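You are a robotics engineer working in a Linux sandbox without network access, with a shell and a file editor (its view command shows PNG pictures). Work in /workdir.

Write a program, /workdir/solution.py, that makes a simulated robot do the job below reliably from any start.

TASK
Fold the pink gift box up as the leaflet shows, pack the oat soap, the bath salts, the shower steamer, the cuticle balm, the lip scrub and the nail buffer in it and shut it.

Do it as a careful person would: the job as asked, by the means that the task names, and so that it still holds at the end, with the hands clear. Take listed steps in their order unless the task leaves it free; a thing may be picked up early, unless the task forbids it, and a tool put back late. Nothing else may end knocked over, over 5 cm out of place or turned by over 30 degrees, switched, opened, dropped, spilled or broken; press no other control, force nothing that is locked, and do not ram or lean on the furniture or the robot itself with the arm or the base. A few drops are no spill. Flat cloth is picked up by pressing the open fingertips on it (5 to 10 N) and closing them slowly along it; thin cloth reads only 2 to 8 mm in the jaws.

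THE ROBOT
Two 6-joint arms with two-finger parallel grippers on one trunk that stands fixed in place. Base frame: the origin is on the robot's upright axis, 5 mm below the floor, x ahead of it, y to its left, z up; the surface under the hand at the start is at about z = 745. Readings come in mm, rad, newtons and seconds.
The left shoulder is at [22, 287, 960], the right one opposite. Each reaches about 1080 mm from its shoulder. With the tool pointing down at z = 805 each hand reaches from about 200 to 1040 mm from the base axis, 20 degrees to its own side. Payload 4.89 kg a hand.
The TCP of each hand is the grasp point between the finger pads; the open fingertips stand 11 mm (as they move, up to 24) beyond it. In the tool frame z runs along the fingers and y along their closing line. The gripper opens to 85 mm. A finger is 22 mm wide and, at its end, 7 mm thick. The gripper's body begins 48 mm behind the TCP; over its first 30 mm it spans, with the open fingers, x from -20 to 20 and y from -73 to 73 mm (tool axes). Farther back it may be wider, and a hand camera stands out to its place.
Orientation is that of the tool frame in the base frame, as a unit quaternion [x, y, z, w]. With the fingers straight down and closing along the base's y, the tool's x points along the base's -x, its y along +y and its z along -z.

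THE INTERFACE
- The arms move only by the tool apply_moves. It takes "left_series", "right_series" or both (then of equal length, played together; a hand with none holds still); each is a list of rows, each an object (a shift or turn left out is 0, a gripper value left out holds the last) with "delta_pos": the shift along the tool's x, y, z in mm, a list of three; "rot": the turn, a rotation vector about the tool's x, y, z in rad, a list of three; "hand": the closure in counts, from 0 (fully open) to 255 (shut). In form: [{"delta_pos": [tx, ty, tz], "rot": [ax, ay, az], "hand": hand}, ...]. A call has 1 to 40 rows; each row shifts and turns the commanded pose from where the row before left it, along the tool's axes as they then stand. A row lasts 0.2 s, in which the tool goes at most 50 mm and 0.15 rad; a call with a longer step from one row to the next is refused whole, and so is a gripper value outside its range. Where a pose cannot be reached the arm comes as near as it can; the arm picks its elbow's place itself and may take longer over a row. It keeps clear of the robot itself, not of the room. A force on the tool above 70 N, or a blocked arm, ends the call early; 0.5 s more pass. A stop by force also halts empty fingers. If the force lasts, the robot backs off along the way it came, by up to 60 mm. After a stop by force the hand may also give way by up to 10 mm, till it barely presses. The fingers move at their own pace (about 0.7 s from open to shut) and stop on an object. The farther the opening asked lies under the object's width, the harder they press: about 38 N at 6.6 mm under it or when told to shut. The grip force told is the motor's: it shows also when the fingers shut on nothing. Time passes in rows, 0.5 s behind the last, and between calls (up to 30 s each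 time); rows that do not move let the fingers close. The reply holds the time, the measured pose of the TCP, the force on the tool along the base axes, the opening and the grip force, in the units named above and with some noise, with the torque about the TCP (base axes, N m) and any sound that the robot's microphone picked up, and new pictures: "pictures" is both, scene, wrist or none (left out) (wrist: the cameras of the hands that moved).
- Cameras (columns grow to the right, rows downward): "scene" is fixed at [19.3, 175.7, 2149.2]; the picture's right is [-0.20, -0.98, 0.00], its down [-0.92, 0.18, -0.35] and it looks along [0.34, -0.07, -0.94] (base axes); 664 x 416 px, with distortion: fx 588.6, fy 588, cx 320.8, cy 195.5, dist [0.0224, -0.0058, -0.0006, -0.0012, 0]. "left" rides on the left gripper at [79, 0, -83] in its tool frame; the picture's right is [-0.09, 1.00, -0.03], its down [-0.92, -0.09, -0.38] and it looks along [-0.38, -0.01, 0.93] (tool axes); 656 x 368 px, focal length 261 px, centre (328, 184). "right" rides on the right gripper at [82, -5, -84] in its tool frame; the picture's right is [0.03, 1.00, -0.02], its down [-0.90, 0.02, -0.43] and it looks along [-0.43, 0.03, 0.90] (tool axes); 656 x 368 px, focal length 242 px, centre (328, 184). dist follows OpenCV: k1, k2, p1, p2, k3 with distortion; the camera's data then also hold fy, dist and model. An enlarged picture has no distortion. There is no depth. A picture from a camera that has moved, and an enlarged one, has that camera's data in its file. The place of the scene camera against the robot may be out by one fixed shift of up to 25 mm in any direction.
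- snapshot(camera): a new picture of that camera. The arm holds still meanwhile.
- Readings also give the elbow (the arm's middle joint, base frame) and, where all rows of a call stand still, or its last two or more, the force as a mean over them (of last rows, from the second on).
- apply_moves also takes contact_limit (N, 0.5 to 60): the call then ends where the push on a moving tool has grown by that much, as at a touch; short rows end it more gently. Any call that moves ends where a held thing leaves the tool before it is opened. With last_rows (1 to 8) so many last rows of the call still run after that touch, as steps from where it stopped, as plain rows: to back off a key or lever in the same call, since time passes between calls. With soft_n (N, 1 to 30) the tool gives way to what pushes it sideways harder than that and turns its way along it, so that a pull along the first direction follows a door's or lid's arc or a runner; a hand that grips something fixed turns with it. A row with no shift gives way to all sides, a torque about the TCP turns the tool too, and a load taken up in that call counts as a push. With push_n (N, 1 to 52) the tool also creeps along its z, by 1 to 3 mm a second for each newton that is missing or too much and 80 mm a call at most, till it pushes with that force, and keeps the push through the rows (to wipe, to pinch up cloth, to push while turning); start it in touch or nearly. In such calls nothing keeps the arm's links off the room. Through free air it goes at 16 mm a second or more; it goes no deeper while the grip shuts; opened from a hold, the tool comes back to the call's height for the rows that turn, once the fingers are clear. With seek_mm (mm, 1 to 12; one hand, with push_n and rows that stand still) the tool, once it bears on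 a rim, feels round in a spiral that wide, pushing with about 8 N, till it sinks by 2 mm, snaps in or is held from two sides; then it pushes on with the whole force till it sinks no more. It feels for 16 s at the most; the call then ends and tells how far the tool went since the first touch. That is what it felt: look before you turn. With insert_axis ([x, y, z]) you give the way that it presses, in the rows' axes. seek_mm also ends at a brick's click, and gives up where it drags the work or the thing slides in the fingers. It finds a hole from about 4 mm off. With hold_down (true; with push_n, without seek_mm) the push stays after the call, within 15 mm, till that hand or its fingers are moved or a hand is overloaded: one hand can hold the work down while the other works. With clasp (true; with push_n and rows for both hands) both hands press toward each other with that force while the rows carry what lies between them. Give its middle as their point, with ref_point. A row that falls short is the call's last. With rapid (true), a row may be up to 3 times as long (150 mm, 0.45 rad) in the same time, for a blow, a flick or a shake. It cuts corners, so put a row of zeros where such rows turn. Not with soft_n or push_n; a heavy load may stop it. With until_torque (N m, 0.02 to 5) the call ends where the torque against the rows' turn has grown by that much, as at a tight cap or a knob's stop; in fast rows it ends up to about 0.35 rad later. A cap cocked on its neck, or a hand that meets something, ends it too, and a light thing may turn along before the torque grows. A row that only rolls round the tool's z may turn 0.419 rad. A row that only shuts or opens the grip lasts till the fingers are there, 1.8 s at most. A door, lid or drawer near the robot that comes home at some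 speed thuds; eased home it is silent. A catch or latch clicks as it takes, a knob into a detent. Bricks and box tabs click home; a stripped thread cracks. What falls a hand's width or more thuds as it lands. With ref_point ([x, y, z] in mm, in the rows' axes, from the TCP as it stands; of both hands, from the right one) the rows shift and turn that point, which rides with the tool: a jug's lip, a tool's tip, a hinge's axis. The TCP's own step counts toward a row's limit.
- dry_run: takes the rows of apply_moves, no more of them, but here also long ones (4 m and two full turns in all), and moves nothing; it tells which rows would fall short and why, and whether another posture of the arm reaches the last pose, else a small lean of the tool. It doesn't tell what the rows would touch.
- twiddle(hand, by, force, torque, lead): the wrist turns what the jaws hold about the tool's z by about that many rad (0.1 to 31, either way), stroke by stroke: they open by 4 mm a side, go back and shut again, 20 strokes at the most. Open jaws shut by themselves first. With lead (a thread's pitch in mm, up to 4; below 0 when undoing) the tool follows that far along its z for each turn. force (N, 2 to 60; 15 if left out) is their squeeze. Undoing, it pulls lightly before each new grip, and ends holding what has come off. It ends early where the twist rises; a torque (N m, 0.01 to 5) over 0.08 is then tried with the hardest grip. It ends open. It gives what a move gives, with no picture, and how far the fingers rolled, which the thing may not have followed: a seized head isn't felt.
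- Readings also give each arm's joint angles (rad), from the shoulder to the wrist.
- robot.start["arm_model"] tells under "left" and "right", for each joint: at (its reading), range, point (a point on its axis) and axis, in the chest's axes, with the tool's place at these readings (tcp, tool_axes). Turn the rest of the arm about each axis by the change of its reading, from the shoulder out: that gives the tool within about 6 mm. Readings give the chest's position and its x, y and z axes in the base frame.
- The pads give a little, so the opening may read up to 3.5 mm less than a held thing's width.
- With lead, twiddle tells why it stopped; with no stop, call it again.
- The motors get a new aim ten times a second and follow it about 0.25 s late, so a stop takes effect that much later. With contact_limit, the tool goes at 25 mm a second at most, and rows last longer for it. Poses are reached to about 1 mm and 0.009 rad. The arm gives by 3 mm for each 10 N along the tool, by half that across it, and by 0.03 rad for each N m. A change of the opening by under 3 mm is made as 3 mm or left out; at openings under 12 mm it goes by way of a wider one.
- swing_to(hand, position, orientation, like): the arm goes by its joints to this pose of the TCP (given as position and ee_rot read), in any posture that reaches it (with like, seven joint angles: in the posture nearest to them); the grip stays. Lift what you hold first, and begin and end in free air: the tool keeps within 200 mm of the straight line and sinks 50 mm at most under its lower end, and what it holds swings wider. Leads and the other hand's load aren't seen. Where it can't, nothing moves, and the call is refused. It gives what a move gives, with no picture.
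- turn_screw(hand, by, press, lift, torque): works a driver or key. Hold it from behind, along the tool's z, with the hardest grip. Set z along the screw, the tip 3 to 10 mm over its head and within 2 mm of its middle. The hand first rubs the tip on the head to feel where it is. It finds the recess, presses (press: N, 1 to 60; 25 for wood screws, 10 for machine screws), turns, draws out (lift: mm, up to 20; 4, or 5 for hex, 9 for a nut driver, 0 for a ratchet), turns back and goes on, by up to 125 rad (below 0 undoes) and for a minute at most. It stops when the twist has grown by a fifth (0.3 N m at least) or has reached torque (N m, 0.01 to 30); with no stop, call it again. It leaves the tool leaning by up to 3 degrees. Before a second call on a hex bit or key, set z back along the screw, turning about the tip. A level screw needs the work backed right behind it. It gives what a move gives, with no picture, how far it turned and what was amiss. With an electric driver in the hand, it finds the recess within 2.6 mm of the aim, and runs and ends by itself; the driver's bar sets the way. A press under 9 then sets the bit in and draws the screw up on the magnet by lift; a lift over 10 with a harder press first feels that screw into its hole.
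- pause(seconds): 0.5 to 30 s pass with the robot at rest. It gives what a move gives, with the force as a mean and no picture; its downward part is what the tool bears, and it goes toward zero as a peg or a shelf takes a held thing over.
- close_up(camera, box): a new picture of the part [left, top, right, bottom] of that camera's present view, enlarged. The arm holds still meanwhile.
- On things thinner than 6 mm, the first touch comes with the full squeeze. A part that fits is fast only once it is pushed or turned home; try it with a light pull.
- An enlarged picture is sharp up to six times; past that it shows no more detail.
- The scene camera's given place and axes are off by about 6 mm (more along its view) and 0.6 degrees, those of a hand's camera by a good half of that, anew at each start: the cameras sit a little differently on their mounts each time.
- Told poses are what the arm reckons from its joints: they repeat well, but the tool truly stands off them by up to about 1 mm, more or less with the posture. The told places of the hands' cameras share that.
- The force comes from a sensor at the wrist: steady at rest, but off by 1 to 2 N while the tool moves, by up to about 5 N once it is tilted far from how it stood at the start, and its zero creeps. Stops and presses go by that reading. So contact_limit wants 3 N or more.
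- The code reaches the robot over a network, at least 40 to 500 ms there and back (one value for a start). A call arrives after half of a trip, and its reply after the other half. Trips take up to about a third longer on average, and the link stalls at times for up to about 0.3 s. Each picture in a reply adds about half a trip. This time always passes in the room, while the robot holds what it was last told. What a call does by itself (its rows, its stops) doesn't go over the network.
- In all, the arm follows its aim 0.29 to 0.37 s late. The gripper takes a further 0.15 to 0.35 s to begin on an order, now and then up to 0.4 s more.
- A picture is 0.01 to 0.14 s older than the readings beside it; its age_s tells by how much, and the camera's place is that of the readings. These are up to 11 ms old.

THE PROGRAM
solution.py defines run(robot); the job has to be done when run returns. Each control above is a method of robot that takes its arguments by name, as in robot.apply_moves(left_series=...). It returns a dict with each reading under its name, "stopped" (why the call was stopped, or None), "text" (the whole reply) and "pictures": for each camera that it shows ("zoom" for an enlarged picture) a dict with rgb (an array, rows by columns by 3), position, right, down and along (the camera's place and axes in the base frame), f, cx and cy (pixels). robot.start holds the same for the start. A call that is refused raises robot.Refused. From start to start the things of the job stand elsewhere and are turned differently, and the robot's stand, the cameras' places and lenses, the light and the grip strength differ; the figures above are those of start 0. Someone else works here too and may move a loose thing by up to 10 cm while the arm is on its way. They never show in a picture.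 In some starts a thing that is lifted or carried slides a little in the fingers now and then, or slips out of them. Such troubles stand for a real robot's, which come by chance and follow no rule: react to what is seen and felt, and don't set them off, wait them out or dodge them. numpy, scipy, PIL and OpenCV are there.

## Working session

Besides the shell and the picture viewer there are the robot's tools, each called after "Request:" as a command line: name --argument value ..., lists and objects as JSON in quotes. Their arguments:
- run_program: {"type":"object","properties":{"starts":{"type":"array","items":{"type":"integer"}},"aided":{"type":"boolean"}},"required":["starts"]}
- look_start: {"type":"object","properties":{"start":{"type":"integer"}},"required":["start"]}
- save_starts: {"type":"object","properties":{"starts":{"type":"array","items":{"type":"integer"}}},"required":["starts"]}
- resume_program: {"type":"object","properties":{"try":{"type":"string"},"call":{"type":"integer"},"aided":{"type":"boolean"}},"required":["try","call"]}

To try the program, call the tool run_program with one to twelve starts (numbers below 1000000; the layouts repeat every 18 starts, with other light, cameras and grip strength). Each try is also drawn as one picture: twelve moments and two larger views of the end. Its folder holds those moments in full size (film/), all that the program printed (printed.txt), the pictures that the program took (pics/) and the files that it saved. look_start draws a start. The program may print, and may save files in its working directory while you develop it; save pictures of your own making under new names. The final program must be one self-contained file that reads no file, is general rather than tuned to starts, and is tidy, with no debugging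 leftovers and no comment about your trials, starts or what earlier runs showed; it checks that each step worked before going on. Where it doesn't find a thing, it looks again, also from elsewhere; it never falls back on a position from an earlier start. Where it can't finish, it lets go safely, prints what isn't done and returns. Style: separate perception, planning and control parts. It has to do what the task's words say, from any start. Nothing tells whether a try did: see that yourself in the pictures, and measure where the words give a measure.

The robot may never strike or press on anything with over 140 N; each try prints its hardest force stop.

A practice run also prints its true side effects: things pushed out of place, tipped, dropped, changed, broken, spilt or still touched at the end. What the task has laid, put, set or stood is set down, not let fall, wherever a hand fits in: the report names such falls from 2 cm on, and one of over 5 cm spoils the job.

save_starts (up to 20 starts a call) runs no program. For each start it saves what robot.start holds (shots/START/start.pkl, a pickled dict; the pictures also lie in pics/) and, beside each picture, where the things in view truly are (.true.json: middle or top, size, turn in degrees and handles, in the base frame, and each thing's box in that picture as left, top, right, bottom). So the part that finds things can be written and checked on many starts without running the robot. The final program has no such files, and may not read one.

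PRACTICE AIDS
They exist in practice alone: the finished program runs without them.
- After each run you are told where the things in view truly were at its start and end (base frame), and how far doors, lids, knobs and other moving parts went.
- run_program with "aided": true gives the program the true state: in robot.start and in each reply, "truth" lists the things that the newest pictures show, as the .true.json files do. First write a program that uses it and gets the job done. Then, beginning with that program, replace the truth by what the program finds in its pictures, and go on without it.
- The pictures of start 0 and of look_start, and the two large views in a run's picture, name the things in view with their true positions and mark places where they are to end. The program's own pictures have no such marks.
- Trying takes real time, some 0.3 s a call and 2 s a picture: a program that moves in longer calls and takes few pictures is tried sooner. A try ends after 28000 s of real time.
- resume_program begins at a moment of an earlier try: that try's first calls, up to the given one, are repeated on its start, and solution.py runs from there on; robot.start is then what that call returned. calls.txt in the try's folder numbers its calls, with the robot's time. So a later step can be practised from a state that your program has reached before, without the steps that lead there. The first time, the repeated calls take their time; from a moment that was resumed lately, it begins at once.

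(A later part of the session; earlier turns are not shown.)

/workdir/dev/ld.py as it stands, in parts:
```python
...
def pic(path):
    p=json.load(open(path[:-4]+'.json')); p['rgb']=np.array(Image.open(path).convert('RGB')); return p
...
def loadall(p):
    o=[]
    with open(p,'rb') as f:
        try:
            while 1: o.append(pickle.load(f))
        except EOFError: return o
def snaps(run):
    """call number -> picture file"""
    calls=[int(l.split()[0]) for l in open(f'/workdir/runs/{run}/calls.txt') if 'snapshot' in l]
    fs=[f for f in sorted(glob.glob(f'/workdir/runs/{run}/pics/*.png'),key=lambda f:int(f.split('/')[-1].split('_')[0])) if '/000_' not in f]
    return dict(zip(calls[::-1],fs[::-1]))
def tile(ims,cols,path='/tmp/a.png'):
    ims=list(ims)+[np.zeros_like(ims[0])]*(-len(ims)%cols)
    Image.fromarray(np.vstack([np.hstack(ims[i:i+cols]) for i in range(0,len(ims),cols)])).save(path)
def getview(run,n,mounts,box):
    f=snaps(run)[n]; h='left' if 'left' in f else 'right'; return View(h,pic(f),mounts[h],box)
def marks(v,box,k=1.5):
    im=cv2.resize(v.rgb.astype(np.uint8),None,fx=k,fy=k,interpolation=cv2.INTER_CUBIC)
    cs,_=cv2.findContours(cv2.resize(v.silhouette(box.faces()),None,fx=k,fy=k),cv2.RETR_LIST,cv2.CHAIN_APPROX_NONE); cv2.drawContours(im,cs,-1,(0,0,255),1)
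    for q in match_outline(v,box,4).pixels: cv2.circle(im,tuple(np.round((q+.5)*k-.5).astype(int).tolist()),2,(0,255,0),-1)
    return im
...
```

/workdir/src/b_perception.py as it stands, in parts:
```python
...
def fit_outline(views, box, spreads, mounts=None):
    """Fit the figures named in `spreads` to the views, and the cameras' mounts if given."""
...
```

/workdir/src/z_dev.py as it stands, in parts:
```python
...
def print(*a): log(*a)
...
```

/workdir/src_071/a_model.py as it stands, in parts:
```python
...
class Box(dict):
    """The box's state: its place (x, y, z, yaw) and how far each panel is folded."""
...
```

```bash
cd /workdir && grep -v TXT runs/075_start44/log.txt | cut -c1-170 | head -120; ls runs/075_start44/pics | head -80
```

```text
608@0 STEP 7
613@1198   things steamer:0.73[0,0] scrub:0.65[1,0] salts:0.63[-1,1] buffer:0.61[0,0] soap:0.56[-1,-1] balm:0.50[2,0]
615@1204   things steamer:0.74[2,1]
619@1210   touch right 0.8
622@1216 setback with the shower steamer: the grip was amiss
626@1223 look 205 0.97 at[467,194,-8] err[-1.1,-0.2,0.2] bw=20/22 tf=65 nwg=94 nbe=85/92 fwg=92 fbe=85/91
631@1234   things steamer:0.70[0,-1] scrub:0.65[1,0] buffer:0.62[0,0] salts:0.61[-1,1] balm:0.50[2,0] soap:0.48[-1,-1]
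633@1240   things salts:0.64[1,1]
637@1246   touch right 0.1
640@1249   things salts:0.40[1,2]
641@1251 DROP
646@1258   confirm 33 0.63 ['err[-1.0,0.1,0.4]']
648@1262 setback with the bath salts: the thing slipped out
652@1270 look 206 0.98 at[467,194,-8] err[-1.0,-0.2,0.2] bw=20/22 tf=65 nwg=94 nbe=84/92 fwg=92 fbe=83/91
657@1281   things steamer:0.71[0,0] scrub:0.66[1,1] buffer:0.62[0,0] soap:0.56[-1,-1] balm:0.49[1,0] salts:0.34[-3,-3]
659@1287   things soap:0.73[1,1]
663@1293   touch right 0.4
666@1297   things soap:0.45[1,2]
669@1301 setback with the oat soap: the box is not where it was
673@1308   touch right -0.4
679@1319 look 199 0.98 at[467,194,-8] err[-1.1,-0.2,0.2] bw=20/22 tf=65 nwg=94 nbe=82/92 fwg=92 fbe=83/91
684@1330   things steamer:0.71[0,-1] scrub:0.67[0,0] buffer:0.61[0,0] salts:0.56[-2,-3] soap:0.55[-1,0] balm:0.50[1,0]
686@1336   things balm:0.58[0,3]
690@1342   touch right 0.3
693@1345   things balm:0.38[-4,5]
694@1347 DROP
699@1355   confirm 37 0.61 ['err[-0.9,-0.4,0.5]']
701@1358 setback with the cuticle balm: the thing slipped out
705@1366 look 194 0.97 at[467,194,-8] err[-0.8,-0.2,0.2] bw=20/22 tf=65 nwg=94 nbe=83/92 fwg=92 fbe=83/91
710@1377   things steamer:0.70[0,-1] scrub:0.66[0,0] buffer:0.61[0,0] soap:0.56[0,0] balm:0.54[1,-1] salts:0.45[-3,-3]
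712@1383   things scrub:0.75[1,1]
716@1390   touch right 0.3
719@1394   things scrub:0.52[1,2]
722@1398 setback with the lip scrub: the box is not where it was
726@1406   touch right -0.3
732@1417 look 201 0.98 at[467,194,-8] err[-0.8,-0.2,0.2] bw=20/22 tf=65 nwg=94 nbe=82/92 fwg=92 fbe=82/91
737@1428   things steamer:0.70[0,-1] scrub:0.66[1,1] buffer:0.63[0,0] salts:0.56[-2,-3] soap:0.56[0,0] balm:0.54[1,-1]
739@1434   things buffer:0.66[0,3]
743@1441   touch right 0.4
746@1444   things buffer:0.55[2,-1]
747@1446 DROP
752@1455   confirm 34 0.56 ['err[-1.0,-0.3,0.7]']
754@1459 setback with the nail buffer: the thing slipped out
758@1467 look 205 0.97 at[467,194,-9] err[-1.0,0.0,0.2] bw=20/22 tf=65 nwg=94 nbe=83/92 fwg=92 fbe=83/91
763@1478   things steamer:0.71[0,0] scrub:0.66[0,1] buffer:0.64[1,1] soap:0.56[-1,0] balm:0.54[1,-1] salts:0.45[-2,-2]
765@1484   things salts:0.61[-2,1]
769@1491   touch right -5.8
772@1494   things salts:0.55[-6,4]
775@1497   confirm 27 0.56 ['err[-1.1,-0.3,0.6]']
779@1505   touch right -1.6
783@1510   things salts:0.73[0,1]
785@1513   things scrub:0.76[0,1]
789@1520   touch right 0.7
792@1524   things scrub:0.52[1,2]
795@1529   confirm 29 0.48 ['err[-1.4,0.0,0.5]']
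799@1536   touch right -0.9
803@1541   things scrub:0.72[1,1]
805@1545   things steamer:0.67[-1,1]
809@1551   touch right 0.2
812@1554   things steamer:0.41[1,2]
815@1559 setback with the shower steamer: the box is not where it was
819@1568   touch right 0.7
825@1579 look 199 0.98 at[467,194,-8] err[-0.8,0.1,0.2] bw=20/22 tf=65 nwg=94 nbe=82/92 fwg=92 fbe=83/91
830@1590   things steamer:0.69[0,0] buffer:0.65[1,0] soap:0.58[-1,0] balm:0.54[2,1]
832@1596   things balm:0.69[-2,0]
836@1603   touch right 0.4
839@1607   things balm:0.64[-1,0]
842@1611 setback with the cuticle balm: the box is not where it was
846@1619   touch right 0.1
852@1630 look 201 0.98 at[467,194,-8] err[-0.9,-0.2,0.2] bw=20/22 tf=65 nwg=94 nbe=82/92 fwg=92 fbe=83/91
857@1641   things steamer:0.70[1,0] buffer:0.66[2,0] soap:0.57[0,0] balm:0.55[1,-1]
859@1647   things steamer:0.69[0,1]
863@1654   touch right -0.1
866@1657   things steamer:0.42[0,4]
869@1662   confirm 47 0.80 ['err[-4.2,0.8,0.1]']
871@1666 setback with the shower steamer: an arm fell short of its goal
875@1674   touch right 0.8
881@1685 look 206 0.98 at[467,194,-8] err[-0.9,-0.1,0.2] bw=20/22 tf=65 nwg=94 nbe=82/92 fwg=92 fbe=83/91
886@1696   things steamer:0.70[0,-1] buffer:0.65[1,0] soap:0.57[-1,-1] balm:0.54[1,-2]
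888@1704   things buffer:0.63[0,0]
892@1710   touch right 0.1
895@1713   things buffer:0.48[-3,2]
898@1719   confirm 69 0.82 ['err[-3.9,0.6,0.2]']
902@1726   touch right 1.7
906@1731   things buffer:0.71[2,0]
908@1734   things soap:0.68[1,1]
911@1738   touch right 19.8
913@1742   touch right 21.2
913@1742 setback with the oat soap: a finger came down on something
917@1750 look 204 0.98 at[467,194,-8] err[-0.6,-0.1,0.2] bw=20/22 tf=65 nwg=94 nbe=82/92 fwg=92 fbe=83/91
922@1761   things steamer:0.68[0,-1] balm:0.54[1,-1] soap:0.53[0,0]
924@1767   things balm:0.53[-2,-2]
928@1773   touch right 0.7
931@1776   things balm:0.57[-2,-2]
934@1780 setback with the cuticle balm: the box is not where it was
938@1788   touch right -0.0
944@1799 look 209 0.97 at[467,194,-8] err[-0.8,-0.4,0.2] bw=20/22 tf=65 nwg=94 nbe=82/92 fwg=92 fbe=83/91
949@1810   things steamer:0.67[0,-1] soap:0.58[0,0] balm:0.53[2,0]
949@1810 not done, because not packed: shower steamer, oat soap, cuticle balm: pack the things; shut the lid; leave the box well on the table
1007_left.json
1007_left.png
1011_right.json
1011_right.png
1013_right.json
1013_right.png
664_left.json
664_left.png
667_right.json
667_right.png
669_right.json
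669_right.png
671_right.json
671_right.png
682_left.json
682_left.png
685_right.json
685_right.png
687_right.json
687_right.png
689_right.json
689_right.png
696_right.json
696_right.png
703_right.json
703_right.png
709_left.json
709_left.png
712_right.json
712_right.png
714_right.json
714_right.png
716_right.json
716_right.png
723_right.json
723_right.png
726_right.json
726_right.png
737_left.json
737_left.png
740_right.json
740_right.png
742_right.json
742_right.png
744_right.json
744_right.png
751_right.json
751_right.png
757_right.json
757_right.png
763_left.json
763_left.png
766_right.json
766_right.png
768_right.json
768_right.png
770_right.json
770_right.png
778_right.json
778_right.png
781_right.json
781_right.png
791_left.json
791_left.png
794_right.json
794_right.png
796_right.json
796_right.png
798_right.json
798_right.png
805_right.json
805_right.png
811_right.json
811_right.png
818_left.json
818_left.png
821_right.json
821_right.png
823_right.json
823_right.png
```

```bash
cd /workdir && cat dev/ld.py; sed -n 600,680p runs/075_start44/calls.txt | cut -c1-100 | grep -n snap | head -30
```

```text
import pickle,json,glob,time,sys
from PIL import Image
for f in sorted(glob.glob('/workdir/src/[a-y]_*.py')): exec(compile(open(f).read(),f,'exec'))
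np.set_printoptions(suppress=True,precision=1,linewidth=200)
def start(s): return pickle.load(open(f'/workdir/shots/{s}/start.pkl','rb'))
def truth(s):
    T={}
    for c in ('scene','left','right'):
        d=json.load(open(f'/workdir/shots/{s}/pics/000_{c}.true.json')); T.update({t['name']:t for t in (d if isinstance(d,list) else d['things'])})
    return T
def tbox(s):
    T=truth(s)['pink gift box']; return Box.flat(*T['centre'][:2],T['centre'][2]-1,T['yaw'])
def pic(path):
    p=json.load(open(path[:-4]+'.json')); p['rgb']=np.array(Image.open(path).convert('RGB')); return p
def overlay(v,box,k=2):
    im=cv2.resize(v.rgb.astype(np.uint8),None,fx=k,fy=k,interpolation=cv2.INTER_CUBIC)
    for q in v.project(box.edges()[0]):
        if abs(q).max()<2000: cv2.circle(im,tuple(np.round((q+.5)*k-.5).astype(int).tolist()),1,(0,0,255),-1)
    return im
def loadall(p):
    o=[]
    with open(p,'rb') as f:
        try:
            while 1: o.append(pickle.load(f))
        except EOFError: return o
def snaps(run):
    """call number -> picture file"""
    calls=[int(l.split()[0]) for l in open(f'/workdir/runs/{run}/calls.txt') if 'snapshot' in l]
    fs=[f for f in sorted(glob.glob(f'/workdir/runs/{run}/pics/*.png'),key=lambda f:int(f.split('/')[-1].split('_')[0])) if '/000_' not in f]
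    return dict(zip(calls[::-1],fs[::-1]))
def tile(ims,cols,path='/tmp/a.png'):
    ims=list(ims)+[np.zeros_like(ims[0])]*(-len(ims)%cols)
    Image.fromarray(np.vstack([np.hstack(ims[i:i+cols]) for i in range(0,len(ims),cols)])).save(path)
def getview(run,n,mounts,box):
    f=snaps(run)[n]; h='left' if 'left' in f else 'right'; return View(h,pic(f),mounts[h],box)
def marks(v,box,k=1.5):
    im=cv2.resize(v.rgb.astype(np.uint8),None,fx=k,fy=k,interpolation=cv2.INTER_CUBIC)
    cs,_=cv2.findContours(cv2.resize(v.silhouette(box.faces()),None,fx=k,fy=k),cv2.RETR_LIST,cv2.CHAIN_APPROX_NONE); cv2.drawContours(im,cs,-1,(0,0,255),1)
    for q in match_outline(v,box,4).pixels: cv2.circle(im,tuple(np.round((q+.5)*k-.5).astype(int).tolist()),2,(0,255,0),-1)
    return im
def evid(v,k=1.5): return cv2.resize(np.dstack([(v.evidence*110+128).astype(np.uint8)]*3),None,fx=k,fy=k)
9:608 1188.1 s snapshot
12:611 1194.4 s snapshot
14:613 1198.3 s snapshot
16:615 1203.7 s snapshot
27:626 1223.2 s snapshot
30:629 1230.2 s snapshot
32:631 1234.1 s snapshot
34:633 1239.9 s snapshot
41:640 1249.3 s snapshot
47:646 1258.5 s snapshot
53:652 1270.1 s snapshot
56:655 1277.2 s snapshot
58:657 1281.1 s snapshot
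60:659 1286.7 s snapshot
67:666 1296.9 s snapshot
70:669 1300.9 s snapshot
80:679 1319.1 s snapshot
```

```bash
cd /workdir && cat > /tmp/g.py <<'E'
exec(open('dev/ld.py').read())
run='075_start44'
L=loadall(f'runs/{run}/looks.pkl')
ims=[]
for n in (669,722,815,842):
    l=[l for l in L if l['n']<n][-1]; box=Box(l['fit'])
    v=getview(run,n,l['mounts'],box)
    f=fit_outline([v],box,{"x":6,"y":6,"yaw":1.5,"floor":0.1})
    print(n,f.points,f.share)
    ims.append(marks(v,box,1.0))
tile(ims,2)
E
python3 /tmp/g.py
```

```text
669 23 0.39655172413793105
722 18 0.35294117647058826
815 17 0.3469387755102041
842 14 0.3888888888888889
```

View /tmp/a.png

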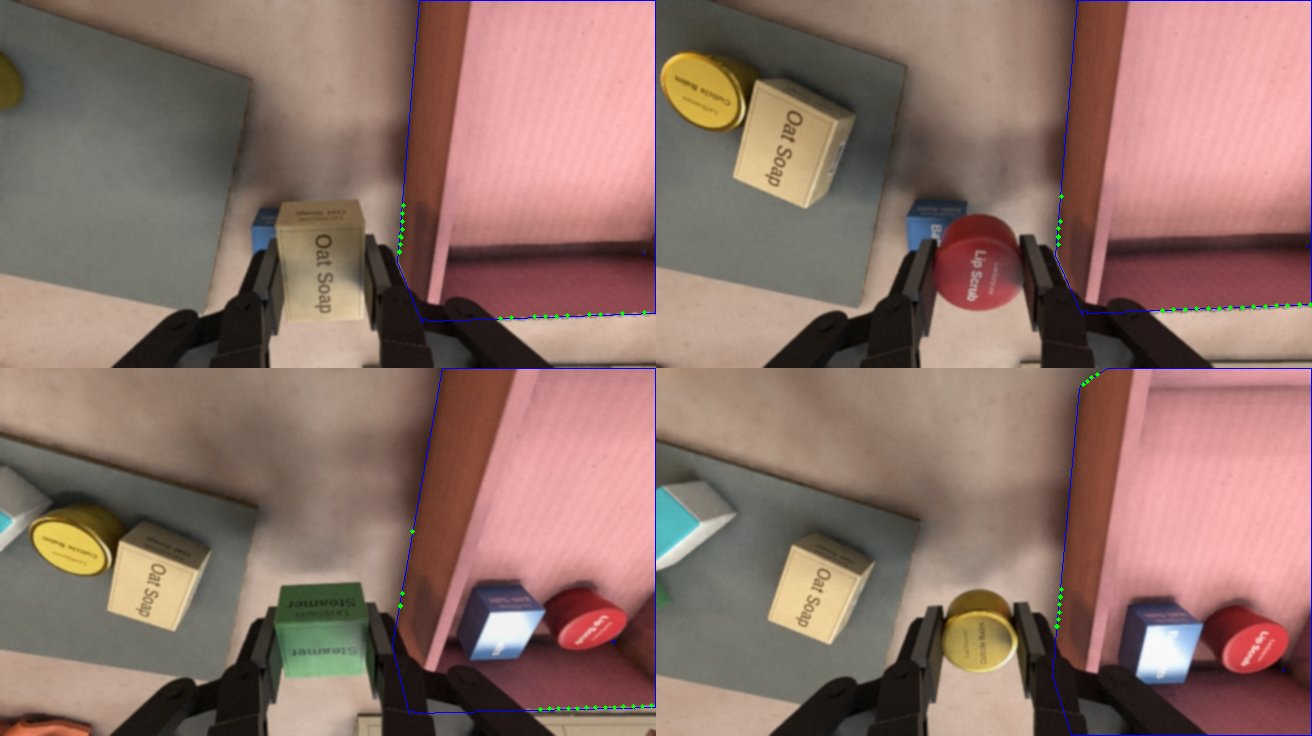

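```bash
cd /workdir && sed -i 's/ims.append(marks(v,box,1.0))/ims.append(evid(v,0.6))/' /tmp/g.py && python3 /tmp/g.py && cat src/d_planning.py
```

```text
669 23 0.39655172413793105
722 18 0.35294117647058826
815 17 0.3469387755102041
842 14 0.3888888888888889
# ======================================================== planning: reach and room

SHOULDERS = {"left": vec(60, 420, 960), "right": vec(60, -420, 960)}
RESTS = {"left": vec(500, 480, 430), "right": vec(430, -300, 360)}
UPPER_ARM, FOREARM, WRIST_ASIDE, WRIST_AHEAD, HAND_LENGTH = 425.0, 392.0, 134.0, 100.0, 242.0
LIMB, UPPER_LIMB = 50.0, 72.0       # an arm's radius below and above the elbow
CAMERA = (80, 0, -83)
BOARD_RIM = 45.0        # the board stands out about so far round the things' middles
AMPLE = 20.0            # more room than this is no better

# A hand in its own frame: fingers, knuckles, links, body, camera, bracket, plug and wrist.
BLOCKS = np.array([[(-11, -16, -21), (11, 16, 24)], [(-20, -40, -45), (20, 40, -21)],
                   [(-20, -66, -78), (20, 66, -45)], [(-40, -40, -170), (40, 40, -70)],
                   [(70, -18, -117), (105, 18, -83)], [(30, -8, -135), (80, 8, -105)],
                   [(-56, -25, -120), (-30, 25, -80)], [(-50, -50, -310), (50, 50, -170)]], float)


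def _block_points(step):
    points = []
    for low, high in BLOCKS:
        grid = np.array(list(itertools.product(*[np.linspace(a, b, 2 + int((b - a) / step))
                                                 for a, b in zip(low, high)])))
        points.append(grid[((grid == low) | (grid == high)).sum(axis=1) >= 2])
    return np.vstack(points)


HAND_EDGES, HAND_CORNERS = _block_points(18), _block_points(np.inf)


def stack(poses):
    return np.array([pose.p for pose in poses]), np.array([pose.R for pose in poses])


class Arm:
    """An arm's shape, and its slack to the limits of its joints, at many poses at once."""

    def __init__(self, hand, p, R):
        self.p, self.R = p, R
        side, up = np.sign(SHOULDERS[hand][1]), vec(0, 0, 1)
        wrist = p - HAND_LENGTH * R[..., 2] - SHOULDERS[hand]
        radius = np.maximum(np.linalg.norm(wrist[..., :2], axis=-1), WRIST_ASIDE)
        heading = bearing(wrist) + side * np.degrees(np.arcsin(WRIST_ASIDE / radius))
        ahead = np.stack([cos(heading), sin(heading), 0 * heading], axis=-1)
        outboard = side * np.cross(up, ahead)
        link = side * np.cross(R[..., 2], outboard)
        link /= np.linalg.norm(link, axis=-1, keepdims=True)
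        bend = wrist - WRIST_AHEAD * link
        end = bend + WRIST_ASIDE * outboard
        span = np.linalg.norm(end, axis=-1, keepdims=True)
        rise = np.arcsin(end[..., 2:] / span) + np.arccos(
            np.clip((UPPER_ARM ** 2 + span ** 2 - FOREARM ** 2) / (2 * UPPER_ARM * span), -1, 1))
        elbow = UPPER_ARM * (ahead * np.cos(rise) + up * np.sin(rise))
        roll = np.degrees(np.arccos(np.clip(-np.sum(link * R[..., 0], axis=-1), -1, 1)))
        self.radius, self.yaw = radius, heading + wrap(bearing(-R[..., 0]) - heading)
        self.slack = np.minimum(np.minimum(span[..., 0] - 150, 812 - span[..., 0]), 5 * (171 - roll))
        self.balls = SHOULDERS[hand] + np.stack(
            [wrist, bend, (bend + end) / 2, end + 30 * outboard]
            + [end + (elbow - end) * share for share in np.linspace(0, 1, 6)]
            + [elbow * share - WRIST_ASIDE * outboard for share in (0, 0.3, 0.6, 1)], axis=-2)

    def points(self, local):
        return self.p[..., None, :] + local @ np.swapaxes(self.R, -1, -2)

    def distance(self, points, gap=0):
        """From the hand, opened so far, to the nearest of the points."""
        q = (points - self.p[..., None, :]) @ self.R
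        half = np.diff(BLOCKS, axis=1)[:, 0] / 2
        half[:3, 1] += gap * vec(0.5, 0.3, 0.08)
        outside = np.maximum(abs(q[..., None, :] - BLOCKS.mean(axis=1)) - half, 0)
        return np.sqrt(np.einsum("...i,...i", outside, outside).min(axis=(-1, -2)))

    def clearance(self, other):
        """The least distance between this arm, at any of its poses, and the other at its one."""
        limbs = np.linalg.norm(self.balls[..., None, :] - other.balls, axis=-1).min() - 2 * LIMB
        return min(limbs, *(a.distance(points).min() - radius for a, b in ((self, other), (other, self))
                            for points, radius in ((b.points(HAND_EDGES), 0), (b.balls[..., 1:-4, :], LIMB),
                                                   (b.balls[..., -4:, :], UPPER_LIMB))))


class Room(NamedTuple):
    """The bounds of the work: the table's level, near edge and left end, the leaflet and the things."""
    level: float
    near: tuple
    far: float
    left: float
    things: np.ndarray = np.empty((0, 3))

    @classmethod
    def around(cls, box):
        _, (far, left, _) = box.bounds()
        return cls(box["z"], (box["x"] - 120, 0), far, left)

    def inside(self, points):
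        """How far the points lie from the table's near edge."""
        return points[:, 0] - self.near[0] - self.near[1] * points[:, 1]

    def margin(self, arm):
        """How far the arm keeps from its own limits, the wall, the leaflet, its stand and the table."""
        def free(points, radius):
            x, y, height = points[..., 0], points[..., 1], points[..., 2] - self.level
            wall = self.left + 230 - y
            leaflet = np.maximum(self.far + 25 + 0.3 * height - x, height - 300)
            stand = np.maximum(x - 160, height - 70)
            return np.minimum(wall, np.minimum(leaflet, stand)).min(axis=-1) - radius

        table = arm.balls[..., 2].min(axis=-1) - self.level - LIMB - 20
        reach = np.minimum(arm.slack, 10 * arm.slack)       # unlike the other bounds, it has nothing to spare
        return np.min([reach, table, free(arm.balls, LIMB), free(arm.points(HAND_CORNERS), 0)], axis=0)

    def apart(self, box):
        """How far the box keeps from the things' middles and the ground between them."""
        board = [a + (b - a) * share for a, b in itertools.combinations_with_replacement(self.things, 2)
                 for share in (0, 0.33, 0.67)]
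        low, high = box.but({"x": 0, "y": 0, "yaw": 0}).bounds()
        local = box.local(np.reshape(board, (-1, 3)))
        return np.linalg.norm((local - np.clip(local, low, high))[:, :2], axis=1).min(initial=np.inf)

    def spacing(self, box):
        """How far the box keeps from the leaflet, the table's edges and the things' board."""
        _, (far, left, _) = box.bounds()
        support = self.inside(box.point([(-102, -HALF_Y, 0), (-102, HALF_Y, 0), (-30, LID_END, 0)])).min()
        return vec(self.far - far, self.left - left, support, self.apart(box) - BOARD_RIM)

    def rest(self, hand):
        return Pose(RESTS[hand] + (0, 0, self.level), DOWN)


def viewpoint(room, hand, target, height, yaw, pitch):
    """A pose in which the hand's camera looks at the target, from as nearly above as the arm can."""
    slants = [(0, 0), *itertools.product(range(0, 360, 45), (8, 16, 24, 32))]
    poses = [tool(target + lean(*slant)[:, 2] * height, lean(*slant) @ rz(yaw) @ ry(pitch), CAMERA)
             for slant in slants]
    margins = np.minimum(room.margin(Arm(hand, *stack(poses))), AMPLE)
    return poses[np.argmax(margins - [0.5 * angle for _, angle in slants])]


def waypoints(starts, paths, step, swing):
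    """The paths of one or both hands, cut into common rows of at most that step and swing."""
    tracks = {hand: [starts[hand]] for hand in paths}
    for goals in zip(*paths.values()):
        legs = [(track, track[-1], goal, Rotation.from_matrix(track[-1].R.T @ goal.R).as_rotvec(degrees=True))
                for track, goal in zip(tracks.values(), goals)]
        count = 1 + int(max(max(np.linalg.norm(goal.p - start.p) / step, np.linalg.norm(by) / swing)
                            for _, start, goal, by in legs))
        for track, start, goal, by in legs:
            track += [Pose(start.p + (goal.p - start.p) * share, start.R @ turn(by, share), goal.gap)
                      for share in np.arange(1, count + 1) / count]
    return {hand: track[1:] for hand, track in tracks.items()}


def route(room, hand, start, goal, level, other):
    """A way up, across over that level and down, and how far it keeps from the other arm's pose."""
    def lifted(pose, z):
        return pose.raised(max(0, z - Arm(hand, pose.p, pose.R).points(HAND_CORNERS)[:, 2].min())).opened(None)

    def along(poses):
        return Arm(hand, *stack(waypoints({hand: poses[0]}, {hand: poses[1:]}, 30, 6)[hand]))

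    upright = rz(Arm(hand, *stack([start, goal])).yaw.mean()) @ DOWN
    obstacle, options = Arm(OTHER[hand], other.p, other.R), []
    for aside, extra in itertools.product((0, 120), (0, 80, 200)):
        first, last = lifted(start, level + extra), lifted(goal, level + extra)
        middle = (first.p + last.p) / 2 + (0, aside * np.sign(SHOULDERS[hand][1]), 0)
        for between in [[]] + [[Pose(middle, R)] for R in (upright, first.R, last.R)]:
            path = [first, *between, last.opened(goal.gap), goal]
            clearance = along([start] + path).clearance(obstacle)
            lack = min(clearance - AMPLE, 0) + min(room.margin(along(path[:-1])).min(), 0)
            if lack == 0:
                return path, clearance
            options.append((lack - 0.1 * len(options), path, clearance))
    return max(options, key=lambda option: option[0])[1:]


# ====================================================== planning: hands and places

class Way(NamedTuple):
    """A motion by one hand, which may be rolled half a turn, and what speaks against it."""
    hand: str
    motion: object
    flipped: bool = False
    cost: float = 0.0

    def pose(self, local):
        return local._replace(R=local.R @ rz(180)) if self.flipped else local

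    def poses(self):
        return [self.pose(pose) for pose in self.motion.poses()]


class Hold(NamedTuple):
    """A pose in which the other hand presses on the box meanwhile."""
    pose: Pose
    force: float
    cost: float = 0.0


class Task(NamedTuple):
    """The ways to do a step, the holds for it, and the folds that the box passes through."""
    ways: list
    holds: list = []
    passes: list = []


def either_roll(hand, motion, cost=0):
    ways = [Way(hand, motion, flipped) for flipped in (False, True)]
    return [way._replace(cost=cost + np.mean([abs(bearing(-pose.R[:, 0])) for pose in way.poses()]) / 45)
            for way in ways]


def presses(ys, xs=(0, -35, 35)):
    """Holds with the shut fingertips on the card, leaning any way with the camera aside or above."""
    holds = []
    for x, y, toward, tilt, camera in itertools.product(xs, ys, range(0, 360, 45), (20, 35), (0, 90, -90)):
        rotation = lean(toward, tilt) @ rz(toward + camera)
        corner = -np.sign(np.round((rotation @ DOWN)[2, :2], 2)) * (FINGER, 7)
        holds.append(Hold(tool((x, y, CARD), rotation, (*corner, TIP), 0), 32,
                          abs(x - xs[0]) / 20 + abs(y - ys[0]) / 60 + abs(wrap(toward + camera)) / 60))
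    return holds


FLOOR_HOLDS, LID_HOLDS = presses((0, -35, 35, -65, 65)), presses((172, 215, 255, 290), (0, -35, 35, -65, 65))
FRONT_HOLDS = [hold._replace(cost=hold.cost + 3.5) for x in (-70, 70) for hold in presses([-165], [x])]
RIM_HOLDS = [hold._replace(pose=hold.pose.shifted((x, 0, 0)), cost=hold.cost + abs(x) / 30) for x in (0, -55, 55)
             for hold in [Hold(tool((0, 2.5 - HALF_Y, RIM), rz(yaw), gap=0), 12, abs(yaw - 90) / 45)
                          for yaw in (90, 0, -90)] + [Hold(Shut.guide(20), 12, 5)]]


def board_holds(box, things):
    """Holds that keep the board in place through one of the things on it, best through the farthest."""
    holds = []
    for thing in things:
        x, y, _ = box.local(thing.top)
        holds += [Hold(hold.pose.raised(BOARD + thing.kind.height), 5, hold.cost + y / 5) for hold in presses([y], [x])]
    return holds


def folding(name, end, **others):
    return [{name: angle, **others} for angle in np.linspace(60, end, 5)]


def wall_task(side):
    outward = vec(SIDES[side], 0, 0)
    ways = [way for hand, y, cost in (("left", 45, 0), ("right", -45, 3))
            for way in either_roll(hand, Flap(outward * HALF_X + (0, y, 0), outward, HEIGHT, OVERFOLD), cost)]
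    return Task(ways, FLOOR_HOLDS, folding(f"{side} wall", OVERFOLD))


def ear_task(side, end, start=SPLAY):
    nearer, holds = ("right", FLOOR_HOLDS + FRONT_HOLDS) if end == "front" else ("left", RIM_HOLDS)
    fork = Fork(SIDES[side], ENDS[end], start)
    return Task(either_roll(nearer, fork) + either_roll(OTHER[nearer], fork, 8), holds,
                folding(f"{side} {end} ear", OVERFOLD))


def front_task(start=0):
    return Task([way for sx in (-1, 1) for way in either_roll("right", FrontLift(vec(sx, 0, 0), 96 - start), 3 + 3 * sx)],
                FLOOR_HOLDS, [{}])


def pinch_task(sides, ys):
    return Task([way for hand in HANDS for side in sides for y in ys for way in either_roll(hand, Pinch(SIDES[side], y))])


def roll_task():
    return Task(either_roll("right", Roll()), FLOOR_HOLDS, [{"front wall": 90, "wall top": 90}])


def tip_task():
    return Task([Way(hand, Pinch(sx, -20, 50, 88), cost=2 + 2 * sx + 4 * (hand == "left"))
                 for hand in HANDS for sx in (-1, 1)])


LID_FLAT = {"back wall": 0, "floor": 18}        # pressing the lid down rocks the tray up


def wing_task(side):
    outward = vec(SIDES[side], 0, 0)
    ways = [way for hand, y, cost in (("left", 272, 0), ("left", 215, 3), ("right", 215, 8))
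            for way in either_roll(hand, Flap(outward * LID_X + (0, y, 0), outward, FLAP, OVERFOLD), cost)]
    return Task(ways, LID_HOLDS, folding(f"{side} wing", OVERFOLD, **LID_FLAT))


def tuck_task(end=136):
    return Task(either_roll("left", Flap(vec(0, LID_END, 0), vec(0, 1, 0), FLAP, end)), LID_HOLDS,
                folding("tuck flap", end, **LID_FLAT))


def pack_task():
    return Task([way for tilt in (0, 12, 24) for way in either_roll("right", Carry(tilt), tilt / 4)])


def shut_task(start=0):
    return Task([Way("left", Shut(start))], [Hold(Shut.guide(20), 0)])


def push_task(distance):
    return Task([way for hand in HANDS for way in either_roll(hand, Push(distance))])


def comfort(room, hand, poses, boxes):
    """The arm's margin in each of these poses (columns) for each place of the box (rows)."""
    p, R = stack(poses)
    arm = Arm(hand, np.array([box.point(p) for box in boxes]), np.array([box.axes @ R for box in boxes]))
    return np.minimum(room.margin(arm), AMPLE)


def access(room, hand, poses):
    """The arm's margin in each of these poses of the base frame, and on the way down to it."""
    p, R = stack(poses)
    return np.min([np.minimum(room.margin(Arm(hand, p + (0, 0, z), R)), AMPLE) for z in (0, 2 * RIM)], axis=0)


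def steadiness(room, hand, poses):
    """The margin for pressing in each pose: over the table, and away from the shoulder, where the arm judders."""
    support = 4 * (room.inside(np.array([pose.point() for pose in poses])) - 12)
    return np.min([access(room, hand, poses), support, (Arm(hand, *stack(poses)).radius - 325) / 2], axis=0)


class Plan(NamedTuple):
    way: Way
    hold: Optional[Hold]
    margin: float


def plan_task(room, box, task):
    """The way, and the hold for it, that leave the most room at the least cost."""
    margins = [comfort(room, way.hand, way.poses(), [box]).min() for way in task.ways]
    if not task.holds:
        return max((Plan(way, None, margin) for way, margin in zip(task.ways, margins)),
                   key=lambda plan: plan.margin - plan.way.cost)
    holding = {hand: steadiness(room, OTHER[hand], [box.pose(hold.pose) for hold in task.holds]) for hand in HANDS}
    options = [(min(margin, holding[way.hand][i]), way, hold)
               for way, margin in zip(task.ways, margins) for i, hold in enumerate(task.holds)]
    card = np.vstack([box.but(change).edges()[0] for change in task.passes] + [box.origin + 1e4])
    best, best_score = None, -np.inf
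    for margin, way, hold in sorted(options, key=lambda option: option[1].cost + option[2].cost - option[0]):
        cost = way.cost + hold.cost
        if margin - cost <= best_score:
            break
        holder = Arm(OTHER[way.hand], *box.pose(hold.pose)[:2])
        margin = min(margin, 4 * (holder.distance(card[card[:, 2] > box["z"] + hold.pose.point()[2] + 3]) - 6))
        if margin - cost > best_score:
            worker = Arm(way.hand, *stack([box.pose(pose) for pose in way.poses()]))
            margin = min(margin, 2 * (worker.clearance(holder) - 11))
        if margin - cost > best_score:
            best, best_score = Plan(way, hold, margin), margin - cost
    return best


def plan_place(room, box, tasks):
    """Where to slide the box so that the arms reach best, above all for the first of the tasks."""
    allowed = np.minimum(room.spacing(box), (0, -100, -32, 35)) - 1
    shifts = itertools.product(range(-140, 201, 20), range(-160, 121, 40), range(-24, 25, 8))
    places = [box.but({"x": box["x"] + x, "y": box["y"] + y, "yaw": box["yaw"] + by}) for x, y, by in shifts]
    places = [place for place in places if (room.spacing(place) >= allowed).all()]
    scores = -vec(*[np.linalg.norm(place.origin - box.origin) / 60 + abs(place["yaw"] - box["yaw"]) / 18
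                    + 2 * (place != box) - np.minimum(room.spacing(place), 0) @ (0, 0.05, 0.1, 1) for place in places])

    def reach(task):
        """How well each way of the task (rows) suits each place (columns), as if the arms could not meet."""
        holds = [hold.pose for hold in task.holds[::1 + len(task.holds) // 32]]
        holding = {hand: comfort(room, OTHER[hand], holds, places).max(axis=1) if holds else AMPLE for hand in HANDS}
        return np.array([np.minimum(comfort(room, way.hand, way.poses(), places).min(axis=1), holding[way.hand])
                         - way.cost for way in task.ways])

    first, *later = tasks
    scores += sum(reach(task).max(axis=0) for task in later) / 3
    hopes, yaws = scores + reach(first), vec(*[place["yaw"] for place in places])
    options = [(row[i], way, i) for way, row in zip(first.ways, hopes)
               for i in {places.index(box), *(np.argmax(row - 1e4 * (yaws != yaw)) for yaw in set(yaws))}]
    best, best_score = box, -np.inf
    for hope, way, i in sorted(options, key=lambda option: -option[0]):
        if hope <= best_score:
            break
        score = scores[i] + plan_task(room, places[i], first._replace(ways=[way])).margin - way.cost
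        if score > best_score:
            best, best_score = places[i], score
    return best


class Transfer(NamedTuple):
    """The poses in which a thing is picked up and set down, and the room for the fingers round it."""
    pick: Pose
    put: Pose
    free: float
    score: float


def next_slot(packed, thing):
    """The place for a thing in its row of the tray, next to the packed ones, given by their rims."""
    y = next(y for y, names in ROWS.items() if thing.name in names)
    end = min([ROW_END] + [rim[:, 0].min() - 4 for rim in packed if abs(rim[:, 1] - y).min() < 28])
    return vec(end - thing.kind.length * (1 + thing.scale) / 4, y, CARD)


def in_tray(box, thing):
    return bool((abs(box.local(thing.top)[:2]) < (HALF_X, HALF_Y)).all())


def clear_of_flaps(rim):
    """Whether a thing in the tray leaves room for the lid's wings and tuck flap."""
    return abs(rim[:, 0]).max() < ROW_END + 7 and rim[:, 1].min() > 18 - HALF_Y


def plan_transfer(room, box, thing, others, packed):
    """The grip across a thing that clears its neighbours and reaches its slot in the tray."""
    kind, gap, slot = thing.kind, thing.kind.width * thing.scale + 16, next_slot(packed, thing)
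    period = 15 if kind.round else 90 if kind.width == kind.length else 180
    foot = vec(*thing.top[:2], room.level + (CARD if in_tray(box, thing) else BOARD))
    card = box.edges()[0]
    walls = np.vstack([card[card[:, 2] > box["z"] + 20], foot + 1e4])
    neighbours = np.vstack([other.rim()[0] for other in others] + [box.point(rim) for rim in packed] + [walls[::2]])
    options = []
    for way in pack_task().ways:
        put = box.pose(way.pose(way.motion.at(slot, 0, gap - 8)))
        putting = Arm("right", put.p, put.R)
        margin = access(room, "right", [put])[0] + min(putting.distance(walls), 5) - way.cost
        picks = [way.pose(way.motion.at(foot, thing.yaw + by, gap)) for by in range(0, 360, period)]
        picking = Arm("right", *stack(picks))
        free = np.minimum(picking.distance(neighbours, gap - 20), 14)
        scores = access(room, "right", picks) + 2 * free - abs(picking.yaw - putting.yaw) / 45
        best = np.argmax(scores)
        options.append(Transfer(picks[best], put, free[best], scores[best] + margin))
    return max(options, key=lambda transfer: transfer.score)
```

View /tmp/a.png

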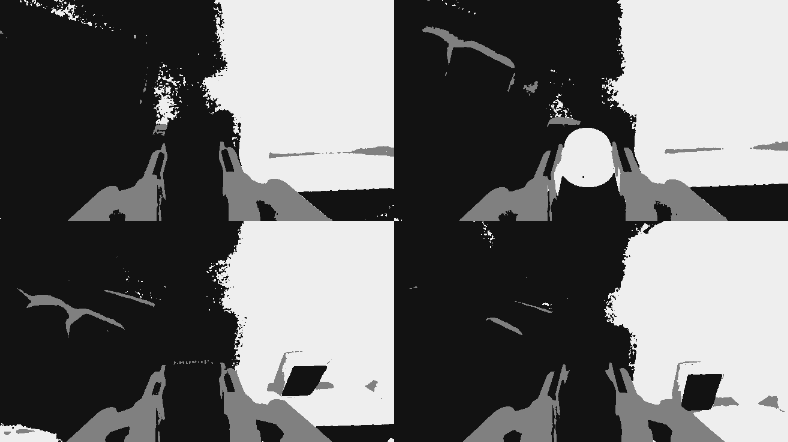

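```bash
cd /workdir && awk '($1>=616&&$1<=623)||($1>=866&&$1<=873)||($1>=909&&$1<=914)' runs/075_start44/trace.txt | cut -c1-170; grep -E "^(86[0-9]|87[0-2])@" runs/075_start44/log.txt | cut -c1-250; cat src/c_motions.py | sed -n '/^class Carry/,$p'; grep -n "KINDS" -A10 src/a_model.py | head -50; grep -l "box is not where" runs/*/log.txt
```

```text
616 r [ 475.8 -145.8  805.8] off [0.9 0.3 1. ] F [-0.4 -0.3  0.6] O [ 0.5 -0.6 -1.9] g 54.7
617 r [ 475.8 -145.8  780.8] off [0.2 0.4 0.7] F [-0.5  0.1  0.5] O [ 0.4 -1.1 -1.3] g 54.7
618 r [ 475.8 -145.8  744.8] off [0.6 0.5 0.8] F [ 0.2 -0.5  0.6] O [ 0.9 -0.7 -1.6] g 54.7
619 r [ 475.8 -145.8  728.8] off [ 0.7  0.4 10.8] F [-0.2 -0.3  0.8] O [ 0.7 -1.  -1.2] g 52.9
620 r [ 475.8 -145.8  746.6] off [ 0.5  1.  -0.6] F [-0.2 -0.4 -0.1] O [ 1.  -0.9 -1.4] g 53.2
621 r [ 475.8 -145.8  746.6] off [ 0.5  1.  -0.6] F [-0.3  0.  -0.1] O [ 0.7 -0.7 -1.4] g 0.0
622 r [ 475.8 -145.8  746.6] off [ 0.5  1.  -0.6] F [ 0.  -0.1 -0.3] O [ 0.9 -0.7 -1.1] g 54.1
867 r [ 414.4 -161.1  779.9] off [ 1.2 -1.2  0.3] F [ 0.   0.5 -0.9] O [ 0.5 -0.5 -1.3] g 38.1
873 r [ 414.4 -161.1  780.9] off [ 0.1  0.2 -0.1] F [0.4 0.3 0. ] O [ 0.6 -0.5 -1.3] g 38.1
909 r [441.8 -40.  805.8] off [0.  0.6 0.2] F [ 0.6 -0.3 -0.3] O [ 0.8 -0.4 -1.5] g 54.1
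910 r [441.8 -40.  780.8] off [0.  0.6 0.3] F [-0.3 -0.6  0. ] O [ 0.6 -0.6 -1.4] g 54.1
911 r [441.8 -40.  744.8] off [ 0.3  1.  13.8] F [ 0.1 -0.2  0.8] O [ 0.7 -0.3 -1.4] g 54.1
912 r [441.8 -40.  780.8] off [ 0.4  0.5 -0.4] F [ 0.6 -0.3 -0.4] O [ 0.8 -0.5 -1.2] g 46.1
913 r [441.8 -40.  744.8] off [ 0.7  0.6 15.2] F [ 0.1 -0.3  1. ] O [ 1.1 -1.1 -1.2] g 46.4
863@1654   touch right -0.1
866@1657   things steamer:0.42[0,4]
869@1662   confirm 47 0.80 ['err[-4.2,0.8,0.1]']
871@1666 setback with the shower steamer: an arm fell short of its goal
class Carry(NamedTuple):
    """The hand, leaning about its closing line, sets things down in the tray."""
    tilt: float

    def at(self, foot, yaw, gap):
        return tool(foot + vec(0, 0, GRIP_HEIGHT), rz(yaw) @ ry(-self.tilt), (0, 0, tip_reach(gap)), gap)

    def poses(self):
        return [self.at(vec(x, y, 0), 0, 45) for x in (-60, 60) for y in ROWS]

233:KINDS = {
234-    "oat soap": Kind(38, 54, 22, False, (0.05, -0.16)),
235-    "bath salts": Kind(36, 50, 25, False, (-0.36, 0.38)),
236-    "shower steamer": Kind(36, 36, 24, False, (-0.42, -0.22)),
237-    "cuticle balm": Kind(38, 38, 19, True, (0.08, -0.6)),
238-    "lip scrub": Kind(40, 40, 22, True, (0.8, 0.14)),
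239-    "nail buffer": Kind(24, 60, 22, False, (-0.7, 0.18)),
240-}
241-BOARD = 6.0                                     # the thickness of the board under the things
242-
243-
--
254:        return KINDS[self.name]
255-
256-    def rim(self):
257-        """Points round the top in four runs, and the outward direction at each."""
258-        if self.kind.round:
259-            angles = np.arange(0, 360, 360 / 32)
260-            normals = np.column_stack([cos(angles), sin(angles), 0 * angles])
261-            points = normals
262-        else:
263-            normals = np.repeat([(1, 0, 0), (0, 1, 0), (-1, 0, 0), (0, -1, 0)], 8, axis=0)
264-            points = normals + normals[:, [1, 0, 2]] * np.tile(np.linspace(-0.85, 0.85, 8), 4)[:, None]
runs/053_start9/log.txt
runs/075_start44/log.txt
```

```bash
cd /workdir && sed -n 866,875p runs/075_start44/calls.txt | cut -c1-200; cat > /tmp/g.py <<'E'
exec(open('dev/ld.py').read())
run='075_start44'
S=snaps(run)
ims=[]
for n in (866,869,898,908):
    p=pic(S[n]); print(n,np.round(p['position']),np.round(p['along'],2),np.round(p['right'],2)); ims.append(p['rgb'])
tile(ims,2)
E
python3 /tmp/g.py;  awk '($1>=896&&$1<=907)' runs/075_start44/trace.txt | cut -c1-170
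```

```text
866 1656.9 s snapshot
867 1658.5 s apply_moves
868 1662.1 s apply_moves
869 1662.2 s snapshot
870 1664.8 s apply_moves
871 1666.0 s pause
872 1669.6 s apply_moves
873 1670.6 s apply_moves
874 1672.6 s apply_moves
875 1674.2 s apply_moves
866 [ 394. -279.  815.] [ 0.1  0.7 -0.7] [-1.   0.2  0. ]
869 [342.  67. 848.] [ 0.7 -0.1 -0.7] [0.1 1.  0. ]
898 [333.  69. 852.] [ 0.7 -0.1 -0.7] [0.2 1.  0. ]
908 [378.  10. 932.] [ 0.3 -0.2 -0.9] [0.6 0.8 0. ]
896 r [ 392.  -107.3  782.5] off [0.2 0.3 0.2] F [ 0.3 -0.2 -0.7] O [ 1.5 -1.3 -1.2] g 22.8
899 r [476.6 224.2 779.6] off [-0.4  0.2  0.1] F [-1.4 -0.4  0.8] O [ 0.9 -0.8 -1.8] g 22.8
900 r [470.6 225.  779.6] off [-0.8  0.  -0.4] F [-0.5 -0.2  0.4] O [ 0.9 -0.6 -1.6] g 22.8
901 r [470.6 225.  749.6] off [-0.8 -0.2 -0.4] F [-0.7  0.1  1.1] O [ 1.  -1.  -1.7] g 22.8
902 r [470.6 225.  735.6] off [-0.4  0.5 10.7] F [-0.7 -0.5  1.4] O [ 1.1 -0.8 -1.3] g 22.8
903 r [476.6 224.2 747.3] off [-0.2  0.4  0. ] F [-0.7 -0.2  0. ] O [ 1.3 -0.7 -1.6] g 22.8
904 r [476.6 224.2 747.3] off [-0.3  0.4 -0.1] F [-1.  -0.4  0.4] O [ 1.  -0.8 -1.6] g 32.8
905 r [476.6 224.2 814.6] off [-0.7  0.3 -0. ] F [-0.7 -0.1  0.3] O [ 1.1 -1.1 -1. ] g 32.8
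```

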